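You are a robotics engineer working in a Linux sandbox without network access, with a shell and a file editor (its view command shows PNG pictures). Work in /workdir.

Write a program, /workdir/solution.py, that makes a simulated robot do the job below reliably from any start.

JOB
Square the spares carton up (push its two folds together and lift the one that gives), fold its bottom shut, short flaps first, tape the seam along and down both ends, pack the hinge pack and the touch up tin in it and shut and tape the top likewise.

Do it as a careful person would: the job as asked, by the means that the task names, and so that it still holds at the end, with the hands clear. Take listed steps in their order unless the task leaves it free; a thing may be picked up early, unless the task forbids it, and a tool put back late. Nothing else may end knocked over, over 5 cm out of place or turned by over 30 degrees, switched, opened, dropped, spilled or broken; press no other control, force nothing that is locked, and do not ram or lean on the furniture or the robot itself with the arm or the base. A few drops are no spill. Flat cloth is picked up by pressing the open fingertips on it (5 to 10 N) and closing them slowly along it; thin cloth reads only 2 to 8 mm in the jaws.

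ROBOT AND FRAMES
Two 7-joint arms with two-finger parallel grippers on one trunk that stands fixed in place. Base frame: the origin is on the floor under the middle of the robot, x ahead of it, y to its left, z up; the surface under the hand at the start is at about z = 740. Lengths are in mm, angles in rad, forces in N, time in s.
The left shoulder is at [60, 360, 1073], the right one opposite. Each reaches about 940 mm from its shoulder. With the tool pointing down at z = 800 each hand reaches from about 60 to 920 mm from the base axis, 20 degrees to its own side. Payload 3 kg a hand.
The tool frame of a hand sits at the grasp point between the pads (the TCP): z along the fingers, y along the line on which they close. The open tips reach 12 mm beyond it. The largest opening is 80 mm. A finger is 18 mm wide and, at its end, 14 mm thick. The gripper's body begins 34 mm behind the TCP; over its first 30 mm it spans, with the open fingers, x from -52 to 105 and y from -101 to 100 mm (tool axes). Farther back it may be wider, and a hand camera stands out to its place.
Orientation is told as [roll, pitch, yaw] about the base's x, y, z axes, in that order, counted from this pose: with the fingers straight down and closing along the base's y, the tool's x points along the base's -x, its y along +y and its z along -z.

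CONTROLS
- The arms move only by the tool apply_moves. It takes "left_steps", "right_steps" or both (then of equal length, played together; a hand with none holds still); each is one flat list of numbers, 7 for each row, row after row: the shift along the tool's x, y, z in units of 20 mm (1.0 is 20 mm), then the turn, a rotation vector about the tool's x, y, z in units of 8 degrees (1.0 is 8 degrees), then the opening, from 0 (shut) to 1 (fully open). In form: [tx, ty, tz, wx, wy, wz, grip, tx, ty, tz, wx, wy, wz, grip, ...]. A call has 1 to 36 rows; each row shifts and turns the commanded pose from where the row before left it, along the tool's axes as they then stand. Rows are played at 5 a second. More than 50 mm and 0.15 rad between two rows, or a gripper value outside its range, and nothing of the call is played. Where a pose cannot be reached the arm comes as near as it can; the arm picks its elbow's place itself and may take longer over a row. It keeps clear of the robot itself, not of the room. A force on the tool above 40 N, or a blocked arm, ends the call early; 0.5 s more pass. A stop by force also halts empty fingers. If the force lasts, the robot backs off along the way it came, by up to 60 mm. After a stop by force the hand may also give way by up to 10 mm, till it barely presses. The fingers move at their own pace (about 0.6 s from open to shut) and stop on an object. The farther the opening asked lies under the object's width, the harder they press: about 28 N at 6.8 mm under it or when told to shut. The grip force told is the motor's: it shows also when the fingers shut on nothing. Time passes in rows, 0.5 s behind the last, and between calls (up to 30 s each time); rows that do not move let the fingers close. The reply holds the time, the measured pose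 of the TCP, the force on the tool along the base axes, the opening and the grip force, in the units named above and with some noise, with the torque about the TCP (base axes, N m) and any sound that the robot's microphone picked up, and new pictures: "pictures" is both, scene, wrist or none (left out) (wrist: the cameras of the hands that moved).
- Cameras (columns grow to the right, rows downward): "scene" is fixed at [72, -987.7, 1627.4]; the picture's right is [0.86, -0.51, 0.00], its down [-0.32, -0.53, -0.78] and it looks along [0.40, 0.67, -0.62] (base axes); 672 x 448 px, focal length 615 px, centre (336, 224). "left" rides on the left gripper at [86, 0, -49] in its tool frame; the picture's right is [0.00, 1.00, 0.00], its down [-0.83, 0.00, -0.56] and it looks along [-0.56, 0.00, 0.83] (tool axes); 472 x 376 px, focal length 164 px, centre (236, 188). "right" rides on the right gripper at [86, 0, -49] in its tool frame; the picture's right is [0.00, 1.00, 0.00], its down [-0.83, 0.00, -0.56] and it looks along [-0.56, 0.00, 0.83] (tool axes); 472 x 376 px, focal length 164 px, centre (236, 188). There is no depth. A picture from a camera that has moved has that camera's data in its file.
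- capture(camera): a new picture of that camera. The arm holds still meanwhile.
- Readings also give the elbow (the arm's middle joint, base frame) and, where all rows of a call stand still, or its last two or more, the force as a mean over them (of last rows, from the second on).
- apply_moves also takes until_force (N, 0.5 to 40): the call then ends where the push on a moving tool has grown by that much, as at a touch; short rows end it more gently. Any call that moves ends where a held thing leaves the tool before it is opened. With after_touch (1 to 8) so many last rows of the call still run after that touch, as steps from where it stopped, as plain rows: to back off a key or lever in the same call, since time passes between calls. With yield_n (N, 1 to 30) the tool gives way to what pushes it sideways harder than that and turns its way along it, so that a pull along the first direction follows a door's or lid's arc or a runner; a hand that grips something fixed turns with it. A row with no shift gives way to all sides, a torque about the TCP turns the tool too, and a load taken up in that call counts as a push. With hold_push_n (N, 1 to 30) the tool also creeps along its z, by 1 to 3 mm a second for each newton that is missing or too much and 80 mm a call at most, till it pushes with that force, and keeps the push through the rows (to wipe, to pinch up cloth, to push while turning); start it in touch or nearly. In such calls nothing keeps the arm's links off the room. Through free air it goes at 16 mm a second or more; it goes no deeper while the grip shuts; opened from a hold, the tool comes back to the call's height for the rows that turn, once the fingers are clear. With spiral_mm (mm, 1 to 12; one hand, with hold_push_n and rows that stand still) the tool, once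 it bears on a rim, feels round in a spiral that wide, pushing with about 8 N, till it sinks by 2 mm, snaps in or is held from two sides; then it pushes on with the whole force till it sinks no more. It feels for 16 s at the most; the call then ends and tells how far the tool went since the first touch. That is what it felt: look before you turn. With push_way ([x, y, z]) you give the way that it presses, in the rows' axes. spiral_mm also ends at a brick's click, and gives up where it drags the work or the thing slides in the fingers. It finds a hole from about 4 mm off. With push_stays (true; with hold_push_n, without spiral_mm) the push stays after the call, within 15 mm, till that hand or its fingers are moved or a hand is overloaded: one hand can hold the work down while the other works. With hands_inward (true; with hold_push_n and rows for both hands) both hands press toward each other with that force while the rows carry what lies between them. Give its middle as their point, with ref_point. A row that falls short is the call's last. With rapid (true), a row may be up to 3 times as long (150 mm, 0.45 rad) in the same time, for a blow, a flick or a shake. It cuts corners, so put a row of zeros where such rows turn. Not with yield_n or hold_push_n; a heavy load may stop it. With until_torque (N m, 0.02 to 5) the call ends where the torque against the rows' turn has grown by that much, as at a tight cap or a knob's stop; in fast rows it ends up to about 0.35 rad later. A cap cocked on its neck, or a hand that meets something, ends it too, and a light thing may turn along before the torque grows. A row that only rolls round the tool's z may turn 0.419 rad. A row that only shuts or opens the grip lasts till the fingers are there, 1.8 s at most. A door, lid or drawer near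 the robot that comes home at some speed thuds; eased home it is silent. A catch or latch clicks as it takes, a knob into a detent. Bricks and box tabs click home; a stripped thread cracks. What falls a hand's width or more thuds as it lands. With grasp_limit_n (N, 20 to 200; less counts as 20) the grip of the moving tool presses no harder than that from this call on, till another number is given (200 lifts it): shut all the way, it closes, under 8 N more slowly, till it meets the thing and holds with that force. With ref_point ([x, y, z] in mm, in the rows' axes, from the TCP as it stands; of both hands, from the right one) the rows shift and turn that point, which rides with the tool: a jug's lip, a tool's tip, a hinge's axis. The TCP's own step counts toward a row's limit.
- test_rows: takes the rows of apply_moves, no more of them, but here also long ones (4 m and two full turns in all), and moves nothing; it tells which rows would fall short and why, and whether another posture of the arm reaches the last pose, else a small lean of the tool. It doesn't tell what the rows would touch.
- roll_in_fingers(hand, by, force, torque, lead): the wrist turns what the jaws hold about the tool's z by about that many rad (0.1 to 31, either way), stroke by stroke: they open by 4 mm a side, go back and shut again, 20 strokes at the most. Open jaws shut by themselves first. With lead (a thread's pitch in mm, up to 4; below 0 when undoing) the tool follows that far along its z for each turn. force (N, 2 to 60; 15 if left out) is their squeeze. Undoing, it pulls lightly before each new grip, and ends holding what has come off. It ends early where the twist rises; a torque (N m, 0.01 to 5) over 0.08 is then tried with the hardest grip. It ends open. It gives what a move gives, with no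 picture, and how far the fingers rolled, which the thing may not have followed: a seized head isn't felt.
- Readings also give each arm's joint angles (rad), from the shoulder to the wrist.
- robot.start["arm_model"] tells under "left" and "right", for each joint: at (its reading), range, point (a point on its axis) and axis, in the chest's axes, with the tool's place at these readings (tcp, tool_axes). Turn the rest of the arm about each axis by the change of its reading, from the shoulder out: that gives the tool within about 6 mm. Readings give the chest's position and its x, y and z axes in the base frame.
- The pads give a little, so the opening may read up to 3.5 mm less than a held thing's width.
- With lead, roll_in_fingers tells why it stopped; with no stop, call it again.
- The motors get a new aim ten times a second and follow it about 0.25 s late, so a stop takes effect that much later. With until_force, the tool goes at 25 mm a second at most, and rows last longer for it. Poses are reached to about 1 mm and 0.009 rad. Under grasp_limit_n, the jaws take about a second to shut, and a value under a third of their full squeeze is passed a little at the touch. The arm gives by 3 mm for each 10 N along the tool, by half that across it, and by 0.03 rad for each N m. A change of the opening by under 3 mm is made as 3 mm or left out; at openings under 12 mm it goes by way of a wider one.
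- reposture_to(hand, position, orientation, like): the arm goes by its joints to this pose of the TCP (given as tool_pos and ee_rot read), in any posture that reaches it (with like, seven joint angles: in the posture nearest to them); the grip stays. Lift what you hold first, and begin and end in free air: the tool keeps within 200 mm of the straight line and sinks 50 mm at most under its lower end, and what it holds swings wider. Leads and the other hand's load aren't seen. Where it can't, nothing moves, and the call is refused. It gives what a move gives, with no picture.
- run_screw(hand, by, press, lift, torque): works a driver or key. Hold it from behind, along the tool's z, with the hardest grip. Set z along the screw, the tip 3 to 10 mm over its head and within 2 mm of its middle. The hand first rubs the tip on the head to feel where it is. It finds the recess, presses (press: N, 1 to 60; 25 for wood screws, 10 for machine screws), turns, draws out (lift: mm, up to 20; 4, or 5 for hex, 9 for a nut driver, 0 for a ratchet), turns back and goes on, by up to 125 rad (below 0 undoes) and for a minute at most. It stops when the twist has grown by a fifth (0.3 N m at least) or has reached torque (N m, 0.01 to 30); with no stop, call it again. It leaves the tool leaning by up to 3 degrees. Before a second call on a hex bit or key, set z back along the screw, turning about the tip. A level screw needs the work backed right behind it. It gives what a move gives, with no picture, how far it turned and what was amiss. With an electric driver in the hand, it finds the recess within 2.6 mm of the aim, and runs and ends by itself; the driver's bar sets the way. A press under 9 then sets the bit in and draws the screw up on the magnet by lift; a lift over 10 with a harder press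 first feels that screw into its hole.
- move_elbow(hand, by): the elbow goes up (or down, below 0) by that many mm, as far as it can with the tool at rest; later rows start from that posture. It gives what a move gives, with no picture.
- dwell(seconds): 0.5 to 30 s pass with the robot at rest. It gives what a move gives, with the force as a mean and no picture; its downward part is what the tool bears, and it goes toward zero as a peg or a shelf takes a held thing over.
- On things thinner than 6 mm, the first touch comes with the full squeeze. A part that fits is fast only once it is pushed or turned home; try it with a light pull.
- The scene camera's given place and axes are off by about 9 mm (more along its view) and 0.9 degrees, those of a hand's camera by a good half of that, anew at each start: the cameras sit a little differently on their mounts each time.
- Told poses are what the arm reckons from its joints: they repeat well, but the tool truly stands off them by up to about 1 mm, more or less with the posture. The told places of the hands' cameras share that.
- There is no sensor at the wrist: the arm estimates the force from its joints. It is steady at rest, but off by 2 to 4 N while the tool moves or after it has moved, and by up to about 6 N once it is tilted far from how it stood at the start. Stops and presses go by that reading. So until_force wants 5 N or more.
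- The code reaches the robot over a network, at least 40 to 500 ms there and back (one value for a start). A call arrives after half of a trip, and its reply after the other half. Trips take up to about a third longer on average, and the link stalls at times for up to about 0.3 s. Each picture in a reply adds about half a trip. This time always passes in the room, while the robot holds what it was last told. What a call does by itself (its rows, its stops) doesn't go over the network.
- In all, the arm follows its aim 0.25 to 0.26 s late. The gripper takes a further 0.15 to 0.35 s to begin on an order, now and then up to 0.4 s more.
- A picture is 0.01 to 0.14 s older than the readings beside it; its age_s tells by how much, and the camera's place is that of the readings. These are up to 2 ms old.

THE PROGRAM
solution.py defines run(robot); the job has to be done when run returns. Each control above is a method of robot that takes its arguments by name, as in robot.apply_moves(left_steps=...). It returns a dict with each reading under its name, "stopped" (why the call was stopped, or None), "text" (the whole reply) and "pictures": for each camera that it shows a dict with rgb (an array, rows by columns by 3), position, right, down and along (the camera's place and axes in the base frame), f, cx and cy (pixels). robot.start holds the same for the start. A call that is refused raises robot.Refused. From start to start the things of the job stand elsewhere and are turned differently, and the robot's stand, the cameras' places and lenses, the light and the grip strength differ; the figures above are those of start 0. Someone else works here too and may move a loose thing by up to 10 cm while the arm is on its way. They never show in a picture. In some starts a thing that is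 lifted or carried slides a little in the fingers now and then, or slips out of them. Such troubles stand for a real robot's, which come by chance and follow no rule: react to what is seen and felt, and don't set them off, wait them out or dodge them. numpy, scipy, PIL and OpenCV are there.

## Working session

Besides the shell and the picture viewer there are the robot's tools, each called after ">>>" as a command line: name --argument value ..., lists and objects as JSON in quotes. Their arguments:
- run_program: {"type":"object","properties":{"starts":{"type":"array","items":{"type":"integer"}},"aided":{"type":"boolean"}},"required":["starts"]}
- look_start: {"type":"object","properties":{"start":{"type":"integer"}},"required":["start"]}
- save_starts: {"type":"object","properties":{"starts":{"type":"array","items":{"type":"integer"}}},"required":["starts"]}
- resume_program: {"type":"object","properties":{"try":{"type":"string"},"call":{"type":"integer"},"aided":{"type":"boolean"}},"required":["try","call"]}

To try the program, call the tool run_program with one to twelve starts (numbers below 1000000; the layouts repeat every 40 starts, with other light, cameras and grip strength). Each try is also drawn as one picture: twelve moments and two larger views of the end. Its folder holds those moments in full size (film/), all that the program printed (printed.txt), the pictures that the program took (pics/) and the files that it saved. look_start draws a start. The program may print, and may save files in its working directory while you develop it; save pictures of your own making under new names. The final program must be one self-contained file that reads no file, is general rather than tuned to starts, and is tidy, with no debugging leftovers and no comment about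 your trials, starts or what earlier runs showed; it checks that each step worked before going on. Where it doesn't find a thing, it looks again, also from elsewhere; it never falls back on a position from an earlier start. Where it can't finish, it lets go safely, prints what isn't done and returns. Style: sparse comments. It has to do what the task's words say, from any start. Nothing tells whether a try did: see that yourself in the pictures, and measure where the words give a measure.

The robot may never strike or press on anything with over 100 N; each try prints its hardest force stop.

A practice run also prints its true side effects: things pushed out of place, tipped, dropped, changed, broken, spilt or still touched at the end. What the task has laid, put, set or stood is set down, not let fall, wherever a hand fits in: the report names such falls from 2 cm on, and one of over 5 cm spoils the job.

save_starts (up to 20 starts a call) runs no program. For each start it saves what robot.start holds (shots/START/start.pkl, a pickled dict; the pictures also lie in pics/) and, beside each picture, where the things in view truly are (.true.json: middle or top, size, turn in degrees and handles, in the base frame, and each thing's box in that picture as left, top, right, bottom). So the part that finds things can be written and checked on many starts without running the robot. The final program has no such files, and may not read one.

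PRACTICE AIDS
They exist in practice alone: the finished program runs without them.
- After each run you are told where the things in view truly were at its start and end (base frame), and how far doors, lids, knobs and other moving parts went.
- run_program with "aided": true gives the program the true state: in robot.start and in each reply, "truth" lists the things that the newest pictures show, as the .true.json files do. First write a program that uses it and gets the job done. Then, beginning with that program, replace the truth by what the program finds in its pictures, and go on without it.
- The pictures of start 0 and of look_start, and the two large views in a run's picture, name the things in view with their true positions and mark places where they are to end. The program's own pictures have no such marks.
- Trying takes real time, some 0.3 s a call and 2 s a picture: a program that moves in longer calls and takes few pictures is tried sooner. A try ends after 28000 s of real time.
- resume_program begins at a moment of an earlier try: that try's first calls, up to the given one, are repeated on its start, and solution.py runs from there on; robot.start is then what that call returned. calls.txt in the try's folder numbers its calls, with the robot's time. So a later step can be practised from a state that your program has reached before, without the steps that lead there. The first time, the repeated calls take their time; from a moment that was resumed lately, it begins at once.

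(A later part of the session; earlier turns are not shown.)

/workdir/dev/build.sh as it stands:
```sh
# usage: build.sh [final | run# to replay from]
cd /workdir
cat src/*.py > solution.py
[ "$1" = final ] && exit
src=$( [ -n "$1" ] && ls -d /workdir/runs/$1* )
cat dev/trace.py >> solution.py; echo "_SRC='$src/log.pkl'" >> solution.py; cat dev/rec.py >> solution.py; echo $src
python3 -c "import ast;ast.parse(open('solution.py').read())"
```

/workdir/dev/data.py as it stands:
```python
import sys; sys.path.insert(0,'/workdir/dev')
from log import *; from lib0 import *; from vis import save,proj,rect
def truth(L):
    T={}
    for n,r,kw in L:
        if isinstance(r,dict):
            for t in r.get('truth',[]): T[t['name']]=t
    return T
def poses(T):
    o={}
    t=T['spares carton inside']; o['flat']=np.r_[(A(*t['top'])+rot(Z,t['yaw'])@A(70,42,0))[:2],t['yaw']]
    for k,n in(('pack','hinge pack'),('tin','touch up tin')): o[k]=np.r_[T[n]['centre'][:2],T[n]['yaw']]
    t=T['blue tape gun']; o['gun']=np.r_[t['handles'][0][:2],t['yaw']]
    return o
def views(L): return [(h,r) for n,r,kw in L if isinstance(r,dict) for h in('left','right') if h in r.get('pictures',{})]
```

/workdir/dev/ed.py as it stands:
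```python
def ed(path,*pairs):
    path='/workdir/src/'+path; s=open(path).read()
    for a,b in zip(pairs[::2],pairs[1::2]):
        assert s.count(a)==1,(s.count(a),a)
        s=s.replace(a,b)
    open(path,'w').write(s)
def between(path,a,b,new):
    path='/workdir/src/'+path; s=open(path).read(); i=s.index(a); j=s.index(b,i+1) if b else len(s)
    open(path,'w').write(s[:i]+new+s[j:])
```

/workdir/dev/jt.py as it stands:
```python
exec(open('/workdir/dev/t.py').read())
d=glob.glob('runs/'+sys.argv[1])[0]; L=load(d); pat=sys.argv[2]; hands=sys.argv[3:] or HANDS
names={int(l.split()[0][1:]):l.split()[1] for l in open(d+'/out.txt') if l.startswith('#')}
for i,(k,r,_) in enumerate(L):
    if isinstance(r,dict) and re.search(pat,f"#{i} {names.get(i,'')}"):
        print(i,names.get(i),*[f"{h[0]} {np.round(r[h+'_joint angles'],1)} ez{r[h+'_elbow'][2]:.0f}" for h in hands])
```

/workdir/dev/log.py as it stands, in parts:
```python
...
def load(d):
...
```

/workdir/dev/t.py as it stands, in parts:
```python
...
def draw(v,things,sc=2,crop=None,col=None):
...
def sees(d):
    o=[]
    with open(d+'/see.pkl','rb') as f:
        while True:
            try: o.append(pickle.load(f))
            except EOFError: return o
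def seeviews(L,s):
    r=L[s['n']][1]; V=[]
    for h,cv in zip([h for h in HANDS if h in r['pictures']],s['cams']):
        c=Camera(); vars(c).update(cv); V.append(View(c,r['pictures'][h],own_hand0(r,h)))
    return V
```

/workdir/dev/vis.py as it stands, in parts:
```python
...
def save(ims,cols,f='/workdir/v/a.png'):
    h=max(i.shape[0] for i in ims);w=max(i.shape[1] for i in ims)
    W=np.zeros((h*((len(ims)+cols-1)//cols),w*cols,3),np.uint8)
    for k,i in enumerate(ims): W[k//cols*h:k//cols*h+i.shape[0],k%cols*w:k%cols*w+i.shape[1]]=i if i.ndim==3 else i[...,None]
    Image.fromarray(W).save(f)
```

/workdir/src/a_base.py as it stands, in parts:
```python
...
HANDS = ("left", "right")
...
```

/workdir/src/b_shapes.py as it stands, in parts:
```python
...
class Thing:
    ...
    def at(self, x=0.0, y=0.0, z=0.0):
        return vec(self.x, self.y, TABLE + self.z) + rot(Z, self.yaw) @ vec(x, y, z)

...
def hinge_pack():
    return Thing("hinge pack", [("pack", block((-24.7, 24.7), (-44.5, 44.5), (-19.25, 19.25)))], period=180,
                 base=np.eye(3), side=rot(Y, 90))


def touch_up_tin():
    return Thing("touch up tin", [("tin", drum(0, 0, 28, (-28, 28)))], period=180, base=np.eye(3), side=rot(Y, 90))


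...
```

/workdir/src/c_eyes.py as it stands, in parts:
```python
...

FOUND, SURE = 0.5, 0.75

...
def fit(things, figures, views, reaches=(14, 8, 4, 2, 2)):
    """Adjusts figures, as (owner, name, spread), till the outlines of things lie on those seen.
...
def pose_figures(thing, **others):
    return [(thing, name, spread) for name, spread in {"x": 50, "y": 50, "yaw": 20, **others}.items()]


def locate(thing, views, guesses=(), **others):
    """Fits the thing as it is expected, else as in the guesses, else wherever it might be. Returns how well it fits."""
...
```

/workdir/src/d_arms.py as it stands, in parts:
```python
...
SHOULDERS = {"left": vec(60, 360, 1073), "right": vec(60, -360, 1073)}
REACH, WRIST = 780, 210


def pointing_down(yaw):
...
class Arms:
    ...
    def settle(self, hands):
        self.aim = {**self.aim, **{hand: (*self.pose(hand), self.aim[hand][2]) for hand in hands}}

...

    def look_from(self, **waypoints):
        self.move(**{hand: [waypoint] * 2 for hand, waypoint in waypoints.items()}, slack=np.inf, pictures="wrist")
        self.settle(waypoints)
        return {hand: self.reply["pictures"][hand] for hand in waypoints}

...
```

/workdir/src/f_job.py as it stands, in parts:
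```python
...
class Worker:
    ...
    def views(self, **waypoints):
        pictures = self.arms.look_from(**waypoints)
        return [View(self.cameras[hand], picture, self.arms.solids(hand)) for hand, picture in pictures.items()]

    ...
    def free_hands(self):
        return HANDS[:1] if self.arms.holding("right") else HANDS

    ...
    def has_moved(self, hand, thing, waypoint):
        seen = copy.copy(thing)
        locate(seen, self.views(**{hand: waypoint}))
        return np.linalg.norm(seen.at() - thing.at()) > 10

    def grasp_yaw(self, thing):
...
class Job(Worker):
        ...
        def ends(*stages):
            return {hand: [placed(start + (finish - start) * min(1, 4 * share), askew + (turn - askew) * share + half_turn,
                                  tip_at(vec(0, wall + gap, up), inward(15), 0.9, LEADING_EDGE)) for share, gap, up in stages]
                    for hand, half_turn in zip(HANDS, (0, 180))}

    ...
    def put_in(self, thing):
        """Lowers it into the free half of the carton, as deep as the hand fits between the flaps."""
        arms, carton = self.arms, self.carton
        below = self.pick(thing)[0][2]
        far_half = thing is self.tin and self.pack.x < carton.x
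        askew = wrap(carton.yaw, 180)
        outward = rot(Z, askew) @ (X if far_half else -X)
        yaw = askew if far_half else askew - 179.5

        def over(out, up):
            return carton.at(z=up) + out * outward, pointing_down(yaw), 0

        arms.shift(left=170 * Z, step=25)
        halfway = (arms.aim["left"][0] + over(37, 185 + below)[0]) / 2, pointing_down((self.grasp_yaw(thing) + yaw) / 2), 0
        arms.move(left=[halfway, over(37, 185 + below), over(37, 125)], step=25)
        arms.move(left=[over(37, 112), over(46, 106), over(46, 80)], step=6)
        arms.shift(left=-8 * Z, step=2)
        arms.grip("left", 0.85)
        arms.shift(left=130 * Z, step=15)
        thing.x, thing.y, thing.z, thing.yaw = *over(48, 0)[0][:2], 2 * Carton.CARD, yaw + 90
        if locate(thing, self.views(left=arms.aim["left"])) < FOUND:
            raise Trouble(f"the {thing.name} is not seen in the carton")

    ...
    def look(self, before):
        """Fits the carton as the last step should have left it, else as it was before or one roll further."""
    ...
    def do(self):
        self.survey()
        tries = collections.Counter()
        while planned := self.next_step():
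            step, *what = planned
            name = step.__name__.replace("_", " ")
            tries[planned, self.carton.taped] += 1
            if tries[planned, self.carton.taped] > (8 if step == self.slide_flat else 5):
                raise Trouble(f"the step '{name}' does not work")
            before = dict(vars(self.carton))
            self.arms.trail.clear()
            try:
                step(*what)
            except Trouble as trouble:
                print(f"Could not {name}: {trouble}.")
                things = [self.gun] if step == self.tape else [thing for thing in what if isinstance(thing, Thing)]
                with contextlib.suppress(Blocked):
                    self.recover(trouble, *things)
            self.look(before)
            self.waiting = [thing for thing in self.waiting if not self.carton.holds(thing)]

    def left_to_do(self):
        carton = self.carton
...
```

```bash
cd /workdir; cat > /tmp/q.py <<'E'
exec(open('/workdir/dev/t.py').read())
for d in sorted(glob.glob('runs/059*'))+sorted(glob.glob('runs/058*'))+sorted(glob.glob('runs/053*')):
    L=load(d); names={int(l.split()[0][1:]):l.split()[1] for l in open(d+'/out.txt') if l.startswith('#')}
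    o=''
    for h in HANDS:
        J=np.array([r[h+'_joint angles'] for i,(k,r,_) in enumerate(L) if 'see_carton' in names.get(i,'') and r['right_gripper_width']>30])
        A=np.array([r[h+'_joint angles'] for i,(k,r,_) in enumerate(L) if isinstance(r,dict)])
        o+=f" {h[0]} j0 {np.round(A[0][:3],1)} j3 {J[:,2].min():.1f}..{J[:,2].max():.1f} j5 {J[:,4].min():.1f}..{J[:,4].max():.1f} | "
    print(d[5:],o)
print([(j['range']) for j in L[0][1]['arm_model']['right']['joints']] if 'joints' in L[0][1]['arm_model']['right'] else L[0][1]['arm_model']['right'])
E
python3 /tmp/q.py; python3 dev/jt.py 059_start3 'see_carton' 
```

```text
059_start1  l j0 [ 0.  -0.1  0.1] j3 -0.9..0.9 j5 -0.2..0.2 |  r j0 [0.2 0.1 0.1] j3 0.0..0.2 j5 -0.1..0.0 | 
059_start11  l j0 [ 0.3 -0.1  0.1] j3 -1.0..0.8 j5 -0.2..0.3 |  r j0 [0.1 0.  0.1] j3 -0.1..0.2 j5 -0.0..0.0 | 
059_start12  l j0 [ 0.1 -0.4  0.1] j3 -1.0..0.8 j5 -0.2..0.3 |  r j0 [ 0.2 -0.2  0.1] j3 -0.0..0.2 j5 -0.1..0.0 | 
059_start13  l j0 [ 0.3 -0.1  0.1] j3 -1.0..0.8 j5 -0.2..0.3 |  r j0 [ 0.3 -0.2  0.1] j3 -0.0..0.2 j5 -0.0..0.0 | 
059_start14  l j0 [0.3 0.1 0.1] j3 -1.0..0.8 j5 -0.2..0.3 |  r j0 [-0.1 -0.1  0. ] j3 -0.0..0.2 j5 -0.0..0.0 | 
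059_start19  l j0 [0.1 0.1 0.1] j3 -0.7..0.8 j5 -0.2..0.1 |  r j0 [ 0.2 -0.1  0.1] j3 -0.0..1.9 j5 -0.0..1.1 | 
059_start3  l j0 [ 0.1 -0.3  0.1] j3 -0.9..1.1 j5 -0.3..0.3 |  r j0 [ 0.2 -0.1  0.1] j3 0.0..0.2 j5 -0.1..0.0 | 
059_start5  l j0 [ 0.2 -0.1  0.1] j3 -1.0..0.6 j5 -0.1..0.3 |  r j0 [ 0.1 -0.3  0.1] j3 -0.0..0.3 j5 -0.1..0.0 | 
059_start6  l j0 [ 0. -0. -0.] j3 -1.0..1.1 j5 -0.2..0.3 |  r j0 [0.2 0.1 0.1] j3 -0.0..0.2 j5 -0.1..0.0 | 
059_start7  l j0 [ 0.2 -0.1  0.1] j3 -0.7..1.4 j5 -0.7..0.2 |  r j0 [ 0.1 -0.2  0.1] j3 -0.1..0.2 j5 -0.0..0.0 | 
059_start8  l j0 [0.1 0.1 0.1] j3 -0.9..1.1 j5 -0.4..0.2 |  r j0 [ 0.2 -0.2  0.1] j3 -0.1..0.2 j5 -0.1..0.0 | 
059_start9  l j0 [ 0.3 -0.2  0.1] j3 -0.8..1.3 j5 -0.6..0.2 |  r j0 [ 0.  -0.1 -0. ] j3 -0.1..0.1 j5 -0.1..0.0 | 
058_start40  l j0 [0.2 0.1 0.1] j3 -0.9..0.8 j5 -0.2..0.3 |  r j0 [ 0.  -0.4  0. ] j3 1.0..1.9 j5 -1.2..0.4 | 
053_start10  l j0 [0.3 0.2 0.1] j3 0.1..1.2 j5 -0.6..-0.0 |  r j0 [ 0.2 -0.2  0.1] j3 0.0..0.3 j5 -0.1..-0.0 | 
053_start16  l j0 [ 0.1 -0.2  0.1] j3 -1.0..0.9 j5 -0.2..0.3 |  r j0 [ 0.2 -0.1  0.1] j3 0.0..0.4 j5 -0.1..-0.0 | 
053_start17  l j0 [0.1 0.2 0.1] j3 0.0..1.1 j5 -0.6..-0.0 |  r j0 [ 0.1  0.  -0. ] j3 0.0..0.3 j5 -0.1..-0.0 | 
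053_start18  l j0 [0.2 0.3 0.1] j3 -0.9..1.0 j5 -0.3..0.2 |  r j0 [ 0.  -0.1  0. ] j3 -0.4..0.2 j5 -0.1..0.1 | 
053_start2  l j0 [ 0.1 -0.1  0.1] j3 -1.1..1.3 j5 -0.4..0.3 |  r j0 [ 0.2 -0.   0.1] j3 -0.1..0.2 j5 -0.1..0.0 | 
053_start23  l j0 [ 0.1 -0.1  0. ] j3 0.2..1.2 j5 -0.7..-0.1 |  r j0 [0.4 0.1 0.1] j3 -0.1..0.2 j5 -0.0..0.0 | 
053_start30  l j0 [0.2 0.  0.1] j3 -0.1..0.8 j5 -0.2..0.0 |  r j0 [ 0.1 -0.2  0.1] j3 0.0..0.2 j5 -0.0..0.0 | 
053_start35  l j0 [ 0.2 -0.   0.1] j3 -0.9..0.9 j5 -0.3..0.3 |  r j0 [ 0.  -0.2  0.1] j3 -0.2..0.2 j5 -0.0..0.0 | 
{'at': [0.02635, -0.17558, 0.07924, 2.47331, 0.02007, 0.84456, 0.09268], 'range': [[-2.86234, 2.86234], [-1.72788, 1.72788], [-2.86234, 2.86234], [0.10472, 3.03687], [-2.86234, 2.86234], [-0.57596, 3.12414], [-3.64774, 2.07694]], 'point': [[60.0, -360.0, 0.0], [60.0, -360.0, 0.0], [4.8, -361.5, 311.1], [85.6, -352.8, 325.5], [425.7, -319.9, 131.8], [425.7, -319.9, 131.8], [513.1, -311.7, 24.7]], 'axis': [[0.0, 0.0, 1.0], [-0.0264, 0.9997, 0.0], [-0.1746, -0.0046, 0.9846], [-0.1042, 0.9945, -0.0138], [0.7437, 0.0687, -0.665], [-0.0909, 0.9959, 0.0012], [-0.0014, 0.0011, -1.0]], 'slides': [False, False, False, False, False, False, False], 'tcp': [513.0, -311.6, -75.3], 'tool_axes': [[-1.0, 0.0017, 0.0014], [0.0017, 1.0, 0.0011], [-0.0014, 0.0011, -1.0]]}
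19 see_carton:750 l [ 0.2  0.6  0.5  1.5 -0.3  1.1 -0.9] ez1290 r [ 0.1  0.3  0.1  1.9 -0.   0.9 -1.4] ez1351
24 see_carton:750 l [-0.1  0.4  0.5  1.9 -0.2  1.  -1. ] ez1344 r [ 0.2  0.3  0.1  1.9 -0.   0.9 -1.2] ez1356
29 see_carton:750 l [-0.   0.4  0.5  1.9 -0.2  1.  -1. ] ez1343 r [ 0.2  0.3  0.2  1.9 -0.1  0.9 -1.2] ez1355
40 see_carton:750 l [-0.5  0.3  0.9  1.9 -0.3  1.1 -1. ] ez1359 r [ 0.2  0.3  0.2  1.8 -0.1  1.1 -1.1] ez1356
48 see_carton:750 l [-0.5  0.3  1.1  1.8 -0.3  1.2 -0.9] ez1364 r [ 0.1  0.1  0.2  2.  -0.   1.1 -1.2] ez1384
53 see_carton:750 l [-0.5  0.3  1.1  1.8 -0.3  1.2 -0.9] ez1365 r [ 0.1  0.1  0.2  2.  -0.   1.1 -1.2] ez1384
61 see_carton:750 l [-0.6  0.3  1.1  1.8 -0.3  1.2 -0.9] ez1364 r [ 0.2  0.1  0.1  2.  -0.   1.1 -1.2] ez1383
67 see_carton:750 l [-0.5  0.3  1.1  1.8 -0.3  1.2 -0.9] ez1364 r [ 0.3  0.1  0.1  2.  -0.   1.1 -1.2] ez1382
74 see_carton:750 l [ 0.4  0.1  0.1  1.9 -0.   1.1 -1.1] ez1374 r [ 0.3  0.1  0.1  2.  -0.   1.1 -1.2] ez1383
82 see_carton:750 l [ 0.3  0.1  0.1  1.9 -0.   1.1 -1.1] ez1375 r [-0.6  0.4  0.3  2.2  1.1  1.2 -0.4] ez1326
129 see_carton:750 l [ 0.8  0.2 -0.4  1.9  0.1  1.1 -1.2] ez1373 r [ 0.2  0.1  0.2  2.  -0.   1.1 -1.2] ez1380
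137 see_carton:750 l [ 0.8  0.2 -0.4  1.8  0.1  1.1 -1.2] ez1369 r [ 0.2  0.1  0.2  2.  -0.   1.1 -1.2] ez1380
145 see_carton:750 l [ 0.2  0.2  0.3  1.9 -0.   1.1 -1.1] ez1370 r [ 0.2  0.1  0.2  2.  -0.   1.1 -1.2] ez1381
149 see_carton:750 l [ 0.3  0.2  0.2  1.9 -0.   1.1 -1.1] ez1372 r [ 0.3  0.1  0.1  2.  -0.   1.1 -1.2] ez1382
164 see_carton:750 l [ 0.4  0.2  0.1  1.9 -0.   1.1 -1.1] ez1371 r [ 0.3  0.1  0.1  2.  -0.   1.  -1.2] ez1381
179 see_carton:750 l [ 0.4  0.2  0.   1.9 -0.   1.1 -1.1] ez1372 r [ 0.3  0.1  0.1  2.  -0.   1.  -1.2] ez1381
183 see_carton:750 l [ 0.4  0.2  0.1  1.9 -0.   1.1 -1.1] ez1371 r [ 0.2  0.1  0.2  2.  -0.   1.  -1.2] ez1382
191 see_carton:750 l [ 0.5  0.2 -0.1  1.9  0.   1.1 -1.1] ez1371 r [ 0.2  0.1  0.2  2.  -0.   1.1 -1.2] ez1381
196 see_carton:750 l [ 0.5  0.2 -0.1  1.9  0.   1.1 -1.1] ez1371 r [ 0.2  0.1  0.2  2.  -0.   1.1 -1.2] ez1381
204 see_carton:750 l [ 0.5  0.2  0.   1.9  0.   1.1 -1.1] ez1370 r [ 0.3  0.1  0.   2.  -0.   1.  -1.2] ez1381
210 see_carton:750 l [ 0.5  0.2 -0.   1.9 -0.   1.1 -1.1] ez1370 r [ 0.4  0.1  0.   2.  -0.   1.  -1.2] ez1380
217 see_carton:750 l [ 1.3  0.3 -0.9  1.9  0.3  1.1 -1.3] ez1363 r [ 0.4  0.1  0.   2.   0.   1.  -1.2] ez1380
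225 see_carton:750 l [ 1.3  0.3 -1.   1.9  0.2  1.1 -1.3] ez1367 r [-0.5  0.4  0.2  2.2  1.1  1.2 -0.4] ez1328
271 see_carton:750 l [-0.3  0.2  0.8  2.  -0.2  1.  -1. ] ez1366 r [ 0.2  0.1  0.2  2.  -0.   1.  -1.2] ez1377
```

```bash
cd /workdir && python3 - <<'E'
exec(open('dev/ed.py').read())
ed('d_arms.py','''REACH, WRIST = 780, 210
''','''REACH, WRIST = 780, 210
ELBOW_UP = [0.3, 0.1, 0.0, 2.0, 0.0, 1.1, -1.2]
''','''    def look_from(self''','''    def raise_elbow(self, hand):
        """The elbow drifts sideways over long paths, till joints come to their ends."""
        now = self.reply
        if abs(now[hand + "_joint angles"][2]) > 0.6:
            with contextlib.suppress(self.robot.Refused):
                self.reply = self.robot.reposture_to(hand=hand, position=list(now[hand + "_tool_pos"]),
                                                     orientation=list(now[hand + "_ee_rot"]), like=ELBOW_UP)
                self.settle([hand])

    def look_from(self''')
ed('f_job.py','''            self.look(before)
''','''            self.look(before)
            for hand in self.free_hands():
                self.arms.raise_elbow(hand)
''')
E
for s in 1 11 14 19 5 7; do echo == $s; grep -B1 -E 'SEE (hinge pack|touch up tin|tape gun) q0\.[0-4]' runs/059_start$s/out.txt | cut -c1-130; done; echo; sed -n '/^#20 /,/^#28 /p' runs/059_start1/out.txt | cut -c1-150;  echo; sed -n '/^#168 /,/^#177 /p' runs/059_start11/out.txt | cut -c1-150; echo; sed -n '/^#181 /,/^#189 /p' runs/059_start12/out.txt | cut -c1-150
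```

```text
== 1
#34 has_moved:782 t88 L[833 201 786] F[-2 -1 2] w48.7 lw=2 in[-4 0 26] t0 
   SEE hinge pack q0.45 [839.1 202.1  98.1] {} err [1.1 1.1 0.1]
== 11
#25 has_moved:782 t56 L[670 12 779] F[-2 -0 0] w48.9 lw=2 in[-7 0 19] t0 
   SEE hinge pack q0.47 [676.1  11.6 -93.2] {} err [-0.9 -0.4 -0.2]
--
#183 has_moved:782 t433 L[521 264 778] F[-1 1 0] w49.2 bbf=90 btf=-31 ftf=-31 rbf=90 in[-6 -0 18] t0 
   SEE hinge pack q0.49 [526.1 263.6  90.8] {} err [-0.9 -0.4  0.8]
== 14
#25 has_moved:782 t59 L[577 140 778] F[1 0 2] w49.0 lw=2 in[-7 0 18] t0 
   SEE hinge pack q0.42 [578.9 133.1  17.5] {} err [-0.1  0.1 -0.5]
--
#170 has_moved:782 t421 L[519 265 778] F[1 -1 1] w49.0 bbf=90 btf=-32 ftf=-32 rbf=90 in[-6 -0 18] t0 
   SEE hinge pack q0.49 [525.  264.9  90.1] {} err [-0.  -0.1  0.1]
== 19
#91 has_moved:782 t264 R[728 -549 823] F[0 0 0] bbf=40 fbf=40 lbf=86 lw=90 rbf=86 
   SEE tape gun q0.49 [ 668.1 -555.     5.3] {} err [-0.9  1.   0.3]
--
#184 has_moved:782 t515 L[540 274 779] F[1 2 0] w49.0 bbf=90 btf=-32 ftf=-32 rbf=90 in[-4 -1 19] t0 
   SEE hinge pack q0.48 [545.4 274.5  90.1] {} err [ 1.4 -0.5  0.1]
== 5
#169 has_moved:782 t442 L[523 264 778] F[1 0 0] w48.9 bbf=90 btf=-32 ftf=-32 in[-3 -0 18] t0 
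   SEE hinge pack q0.47 [528.  264.5  90.1] {} err [2.  0.5 0.1]
== 7
#170 has_moved:782 t418 L[802 226 778] F[-0 -2 -0] w48.8 btf=-31 ftf=-32 lbf=90 lw=90 in[-6 -0 18] t0 
   SEE hinge pack q0.44 [805.6 221.6  45. ] {} err [-1.4 -0.4 -0. ]
--
#178 put_in:1212 t438 L[548 -33 941] F[-1 -2 -3] bbf=90 btf=-31 fbf=90 ftf=-32 lbf=90 lw=90 rbf=90 
   SEE hinge pack q0.41 [544.9 -32.9 -89.8] {} err [ 0.9  4.1 -0.8]

#20 pick:802 t50 L[791 144 984] F[-0 -1 -1] R[560 -336 1060] F[1 1 3] lw=2 
#21 hover:772 t52 L[791 144 908] F[0 0 0] lw=2 
   SEE hinge pack q0.91 [798.6 144.3  98. ] {} err [ 2.6 -0.7 -0. ]
#22 pick:804 t54 L[793 143 820] F[-0 -1 0] lw=2 
#23 pick:805 t56 L[793 143 792] F[-1 0 4] lw=2 stopped in row 8 (left hand): touch
Could not set aside: something is in the way of the hinge pack.
#24 back_off:582 t61 L[794 146 1039] F[0 -0 0] R[560 -336 1060] F[1 1 3] lw=2 
#25 search:763 t65 L[561 269 1058] F[0 -1 -0] R[560 -335 1059] F[1 2 3] lw=2 
#26 search:764 t67 L[799 147 1009] F[0 0 0] lw=2 
#27 search:764 t71 L[799 144 1011] F[-2 -1 1] lw=2 
   SEE hinge pack q0.91 [837.4 202.1  98.2] {} err [-0.6  0.1  1.2]
#28 see_carton:750 t75 L[654 34 986] F[0 0 0] R[653 -216 985] F[0 2 3] lw=2 

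#168 hover:772 t396 L[519 263 908] F[-1 -0 -0] bbf=90 btf=-31 ftf=-31 
   SEE hinge pack q0.86 [526.  264.2  90.3] {} err [-1.  -0.8  0.3]
#169 pick:804 t398 L[520 264 819] F[-2 0 0] bbf=90 btf=-31 ftf=-31 
#170 pick:805 t400 L[520 264 779] F[-0 -0 0] bbf=90 btf=-31 ftf=-31 rbf=90 
#171 pick:807 t403 L[520 264 779] F[-1 -0 0] w49.2 bbf=90 btf=-31 ftf=-31 rbf=90 in[-7 0 19] t0 
#172 has_moved:782 t404 L[520 264 779] F[0 -0 0] w49.2 bbf=90 btf=-31 ftf=-31 rbf=90 in[-7 0 19] t0 
   SEE hinge pack q0.56 [539.6 285.1 180.4] {} err [12.6 21.1  0.4]
Could not put in: the hinge pack sits badly in the hand.
#173 back_off:582 t410 L[520 264 1039] F[0 -0 -1] R[561 -335 1061] F[2 -0 -0] btf=-31 ftf=-31 
#174 search:763 t413 L[560 264 1060] F[-0 1 0] R[561 -335 1061] F[2 -1 -1] btf=-31 ftf=-31 
#175 search:764 t414 L[526 264 1010] F[-1 -1 -1] btf=-31 ftf=-31 
#176 search:764 t417 L[527 264 1010] F[-1 0 -0] btf=-31 ftf=-31 
   SEE hinge pack q0.83 [525.7 263.6  90.7] {} err [-1.3 -0.4  0.7]
#177 see_carton:750 t421 L[592 92 1054] F[-0 1 -0] R[592 -157 1054] F[1 -2 1] bbf=90 btf=-31 fbf=90 ftf=-31 lbf=90 lw=90 rbf=90 

#181 hover:772 t472 L[744 230 921] F[-1 1 1] bbf=90 btf=-32 ftf=-32 lbf=90 lw=90 
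   SEE touch up tin q0.77 [743.9 230.7 -42. ] {} err [ 1.9 -0.3 -6. ]
#182 pick:804 t474 L[744 230 832] F[-1 1 2] bbf=90 btf=-32 ftf=-32 lbf=90 lw=90 
#183 pick:805 t476 L[744 230 792] F[-1 0 -0] bbf=90 btf=-32 ftf=-32 lbf=90 lw=90 
#184 pick:807 t480 L[744 231 792] F[-1 1 -0] bbf=90 btf=-32 ftf=-32 lbf=90 lw=90 
Could not put in: the hand is empty.
#185 back_off:582 t485 L[743 231 1040] F[-1 0 2] R[560 -336 1060] F[1 -1 2] bbf=90 btf=-32 ftf=-32 lw=90 
#186 search:763 t488 L[561 264 1060] F[-1 -1 2] R[560 -335 1060] F[2 -1 2] btf=-32 ftf=-32 
#187 search:764 t490 L[744 231 1010] F[0 -0 0] bbf=90 btf=-32 ftf=-32 lw=90 
#188 search:764 t494 L[744 231 1011] F[-0 0 0] bbf=90 btf=-32 ftf=-32 lw=90 
   SEE touch up tin q0.92 [773.2 325.8  -4. ] {} err [ 1.2 -0.2 35. ]
#189 see_carton:750 t498 L[593 90 1054] F[2 0 1] R[594 -160 1054] F[0 -1 2] bbf=90 btf=-32 fbf=90 ftf=-32 lbf=90 lw=90 rbf=90 
```

```bash
cd /workdir && cat > /tmp/q.py <<'E'
exec(open('/workdir/dev/t.py').read())
rows=[]
for d in sorted(glob.glob('runs/059*'))+sorted(glob.glob('runs/053*')):
    L=load(d)
    for s in sees(d):
        if s['who'].startswith('put_in'):
            t=hinge_pack() if 'pack' in s['after']['name'] else touch_up_tin(); vars(t).update(s['after']); V=seeviews(L,s)
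            if s['q']<.5: fit([t],pose_figures(t),V)
            rows.append((s['q'],d,t.name,draw(V[0],[t],4,(480,420))))
rows.sort(key=lambda r:r[0]); print([(round(float(r[0]),2),r[1][5:],r[2][-4:]) for r in rows[:14]])
save([r[3] for r in rows[:6]],3)
E
python3 /tmp/q.py
```

```text
[(0.41, '059_start7', 'pack'), (0.46, '053_start23', 'pack'), (0.53, '059_start11', 'pack'), (0.56, '053_start35', ' tin'), (0.57, '053_start10', 'pack'), (0.58, '059_start3', ' tin'), (0.6, '059_start5', ' tin'), (0.61, '059_start9', ' tin'), (0.61, '059_start14', ' tin'), (0.62, '053_start23', ' tin'), (0.63, '059_start1', ' tin'), (0.66, '059_start11', ' tin'), (0.66, '059_start12', ' tin'), (0.66, '059_start13', ' tin')]
```

View /workdir/v/a.png

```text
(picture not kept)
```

```bash
cd /workdir && python3 - <<'E'
exec(open('dev/ed.py').read())
ed('c_eyes.py','FOUND, SURE = 0.5, 0.75','FAINT, FOUND, SURE = 0.35, 0.5, 0.75')
ed('f_job.py','''        seen = copy.copy(thing)
        locate(seen, self.views(**{hand: waypoint}))
        return np.linalg.norm(seen.at() - thing.at()) > 10
''','''        seen, views = copy.copy(thing), self.views(**{hand: waypoint})
        in_place = fit([seen], pose_figures(seen), views, (4, 2, 2))[0]
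        return locate(seen, views) > in_place + 0.2 and np.linalg.norm(seen.at() - thing.at()) > 10
''','''self.views(left=arms.aim["left"])) < FOUND:''','''self.views(left=arms.aim["left"])) < FAINT:''')
E
cat > /tmp/q.py <<'E'
exec(open('/workdir/dev/t.py').read())
for d in sorted(glob.glob('runs/059*')):
    L=load(d); o=[]
    for s in sees(d):
        if s['who'].startswith('has_moved'):
            t={'hinge pack':hinge_pack,'touch up tin':touch_up_tin,'tape gun':Gun}[s['before']['name']](); vars(t).update(s['before']); V=seeviews(L,s); p=t.at()
            a=fit([t],pose_figures(t),V,(4,2,2))[0]; b=locate(t,V)
            o.append(f"{t.name[-3:]} {a:.2f} {b:.2f} {np.linalg.norm(t.at()-p):.0f}")
    print(d[9:],'; '.join(o))
E
python3 /tmp/q.py; grep -n "joint\|def apply_moves\|class " dev/mock.py
```

```text
start1 tin 0.88 0.90 1; ack 0.47 0.46 2; gun 0.58 0.60 1; ack 0.66 0.67 3; tin 0.93 0.91 0; gun 0.71 0.71 1
start11 tin 0.68 0.80 1; ack 0.45 0.46 2; gun 0.70 0.70 1; ack 0.46 0.58 25; ack 0.44 0.58 25; tin 0.56 0.59 1; tin 0.74 0.67 1; gun 0.75 0.73 0
start12 tin 0.72 0.72 1; ack 0.69 0.71 2; gun 0.56 0.56 1; ack 0.67 0.67 2; tin 0.80 0.77 0; gun 0.61 0.61 0
start13 tin 0.89 0.89 1; ack 0.90 0.91 2; gun 0.59 0.58 0; ack 0.88 0.88 2; tin 0.92 0.93 1; gun 0.58 0.58 0
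start14 tin 0.54 0.55 1; ack 0.45 0.44 2; gun 0.72 0.74 2; ack 0.46 0.55 25; tin 0.56 0.56 0; gun 0.68 0.64 1
start19 tin 0.59 0.59 1; ack 0.49 0.52 4; gun 0.47 0.47 1; gun 0.54 0.54 0; ack 0.45 0.51 38; tin 0.57 0.57 1; gun 0.58 0.58 1; gun 0.66 0.66 1; gun 0.71 0.71 0; gun 0.69 0.69 1; gun 0.71 0.71 0
start3 ack 0.69 0.70 3; gun 0.59 0.62 2; ack 0.86 0.83 1; tin 0.92 0.92 1; gun 0.57 0.59 0
start5 tin 0.68 0.69 0; ack 0.53 0.54 2; gun 0.53 0.56 1; ack 0.32 0.48 1; tin 0.57 0.57 1; gun 0.57 0.59 0
start6 ack 0.84 0.85 2; gun 0.53 0.53 0; ack 0.88 0.88 1; tin 0.79 0.84 1; gun 0.51 0.51 0
start7 tin 0.64 0.69 1; ack 0.55 0.66 3; gun 0.71 0.71 1; ack 0.45 0.46 2; tin 0.91 0.91 0; gun 0.71 0.70 1
start8 tin 0.67 0.72 1; ack 0.65 0.66 3; gun 0.63 0.58 0; ack 0.61 0.68 4; tin 0.74 0.74 1; gun 0.60 0.60 0
start9 tin 0.80 0.79 1; ack 0.66 0.69 3; gun 0.44 0.50 1; ack 0.70 0.69 2; tin 0.67 0.68 1; gun 0.50 0.50 1
5:class Mock:
6:    class Refused(Exception): pass
10:    def apply_moves(s,pictures='none',**kw):
```

```bash
cd /workdir && sed -n 1,45p dev/mock.py; cat dev/rec.py
```

```text
# smoke test: python3 dev/mock.py [run dirs glob] ; kinematic mock with injected stops
exec(open('/workdir/dev/t.py').read())
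import random,io,os
real_locate=locate
class Mock:
    class Refused(Exception): pass
    def __init__(s,L,p):
        s.L=[r for n,r,kw in L]; s.start=s.L[0]; s.n=0; s.p=p; s.job=None; s.worst=collections.defaultdict(int)
        s.P={h:[vec(*s.start[h+'_tool_pos']),Rotation.from_euler('xyz',s.start[h+'_ee_rot']).as_matrix()@DOWN,1] for h in HANDS}; s.w={h:80 for h in HANDS}; s.f={h:0 for h in HANDS}
    def apply_moves(s,pictures='none',**kw):
        s.n+=1; f=sys._getframe(); names={}
        while f: names[f.f_code.co_name]=f; f=f.f_back
        hs=[h for h in HANDS if h+'_steps' in kw]; assert hs and len({len(kw[h+'_steps']) for h in hs})==1
        N=len(kw[hs[0]+'_steps'])//7; assert 1<=N<=36; stop=None
        if s.n>5 and random.random()<s.p:
            N=random.randint(1,N); stop=f'stopped in row {N} ({hs[0]} hand): '+random.choice(['the held thing left the tool','the force on the tool passed its limit'])
        for h in hs:
            for r in np.reshape(kw[h+'_steps'],(-1,7))[:N]:
                assert np.linalg.norm(r[:3])*20<=50 and np.radians(np.linalg.norm(r[3:6])*8)<=.15 and 0<=r[6]<=1,r
                p,R,o=s.P[h]; s.P[h]=[p+R@r[:3]*20,R@Rotation.from_rotvec(r[3:6]*8,degrees=True).as_matrix(),r[6]]
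                p,R,_=s.P[h]; w=p-210*R[:,2]-SHOULDERS[h]; a=w@R[:,2]; d=np.hypot(a,np.sqrt(max(0,w@w-a*a))-88)
                k=[n for n in names if hasattr(Job,n) or n=="run"][0]; s.worst[k]=max(s.worst[k],round(d))
                if r[6]>0: s.w[h],s.f[h]=80*r[6],0
                elif o>0: s.w[h],s.f[h]=(22 if h=='right' else names['pick'].f_locals['thing'].size()[0] if 'pick' in names else 3.4),20
        if stop and 'left the' in stop: s.f[hs[0]]=0
        if s.n<=5: return s.L[s.n]
        r=dict(stopped=stop,text='heard: rip, snap\n'+(stop or ''),pictures={h:s.L[1]['pictures'][h] for h in hs} if pictures!='none' else {})
        for h in HANDS:
            r.update({h+'_tool_pos':s.P[h][0],h+'_ee_rot':Rotation.from_matrix(s.P[h][1]@DOWN).as_euler('xyz'),h+'_gripper_width':s.w[h],h+'_grasp_force':s.f[h],h+'_wrist_force':[0,10*s.n*(h=='left'),0]})
        return r
import warnings; warnings.simplefilter('ignore')
def go(L,p):
    global locate
    m=Mock(L,p)
    locate=lambda t,v,g=(),**o: real_locate(t,v,g,**o) if m.n<=5 else (.9 if random.random()>3*p else .1)
    o=io.StringIO()
    with contextlib.redirect_stdout(o): run(m)
    return m.n,{k:v for k,v in m.worst.items() if v>int(os.environ.get("W",700))},o.getvalue().strip().split('\n')[-1][:70]
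D=[d for a in sys.argv[1:] or ['049_start15'] for d in sorted(glob.glob('/workdir/runs/'+a+'*'))]
for d in D: L=load(d)[:6]; print(d[-11:],*go(L,0))
for k in range(int(os.environ.get("N",4))): random.seed(k); print(*go(L,.02)[::2])

class _Rec:
    """Development only: logs replies, and replays them up to the moment of a resume."""
    def __init__(s,robot,src):
        import pickle,zlib
        s._r=robot; s.Refused=robot.Refused; s._q=[]; s.start=robot.start; s._f=open('log.pkl','wb')
        if robot.start['clock']>0 and src!='/log.pkl':
            L=[]
            with open(src,'rb') as f:
                while True:
                    try: L.append(pickle.load(f))
                    except EOFError: break
            k=min((abs(e[1].get('clock',-9)-robot.start['clock']),i) for i,e in enumerate(L) if isinstance(e[1],dict))
            print('REPLAY',k,len(L))
            s.start=L[0][1]; s._q=L[1:k[1]+1]
        pickle.dump(('start',s.start,{}),s._f)
    def __getattr__(s,name):
        import pickle
        def f(**kw):
            if s._q:
                n,r,kw0=s._q.pop(0)
                assert n==name,(n,name)
                kw=kw0
                if not s._q: print('REPLAY DONE')
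            else:
                try: r=getattr(s._r,name)(**kw)
                except s.Refused as e: r=str(e)
            pickle.dump((name,r,kw),s._f); s._f.flush()
            if isinstance(r,str): raise s.Refused(r)
            return r
        return f
_run=run
def run(robot):
    import sys,traceback
    out=sys.stdout; sys.stdout=open('out.txt','w',buffering=1)
    try: _run(_Rec(robot,_SRC))
    except Exception: traceback.print_exc(file=sys.stdout); print('CRASH',file=out)
    finally: sys.stdout=out
```

```bash
cd /workdir && python3 - <<'E'
s=open('dev/mock.py').read()
s=s.replace("h+'_wrist_force':[0,10*s.n*(h=='left'),0]})\n        return r","h+'_wrist_force':[0,10*s.n*(h=='left'),0],h+'_joint angles':[0,0,random.random()*.7,0,0,0,0]})\n        s.last=r; return r\n    def reposture_to(s,**kw): return s.last")
open('dev/mock.py','w').write(s)
E
N=2 python3 dev/mock.py; sh dev/build.sh; python3 - <<'E'
exec(open('/workdir/dev/t.py').read())
L=load('runs/059_start3'); r=L[19][1]; print(type(r['left_tool_pos']),r['left_tool_pos'],r['left_ee_rot'],type(r['left_ee_rot'][0]))
E
```

```text
049_start15 75 {'views': 711, 'pick': 711, 'recover': 711, 'run': 716} Stopped, as the step 'set aside' does not work. Still to do: square th
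80 Stopped, as the step 'set aside' does not work. Still to do: square th
87 Stopped, as the step 'set aside' does not work. Still to do: square th

<class 'list'> [669.2, 3.7, 987.2] [0.002, -0.003, -1.57] <class 'float'>
```

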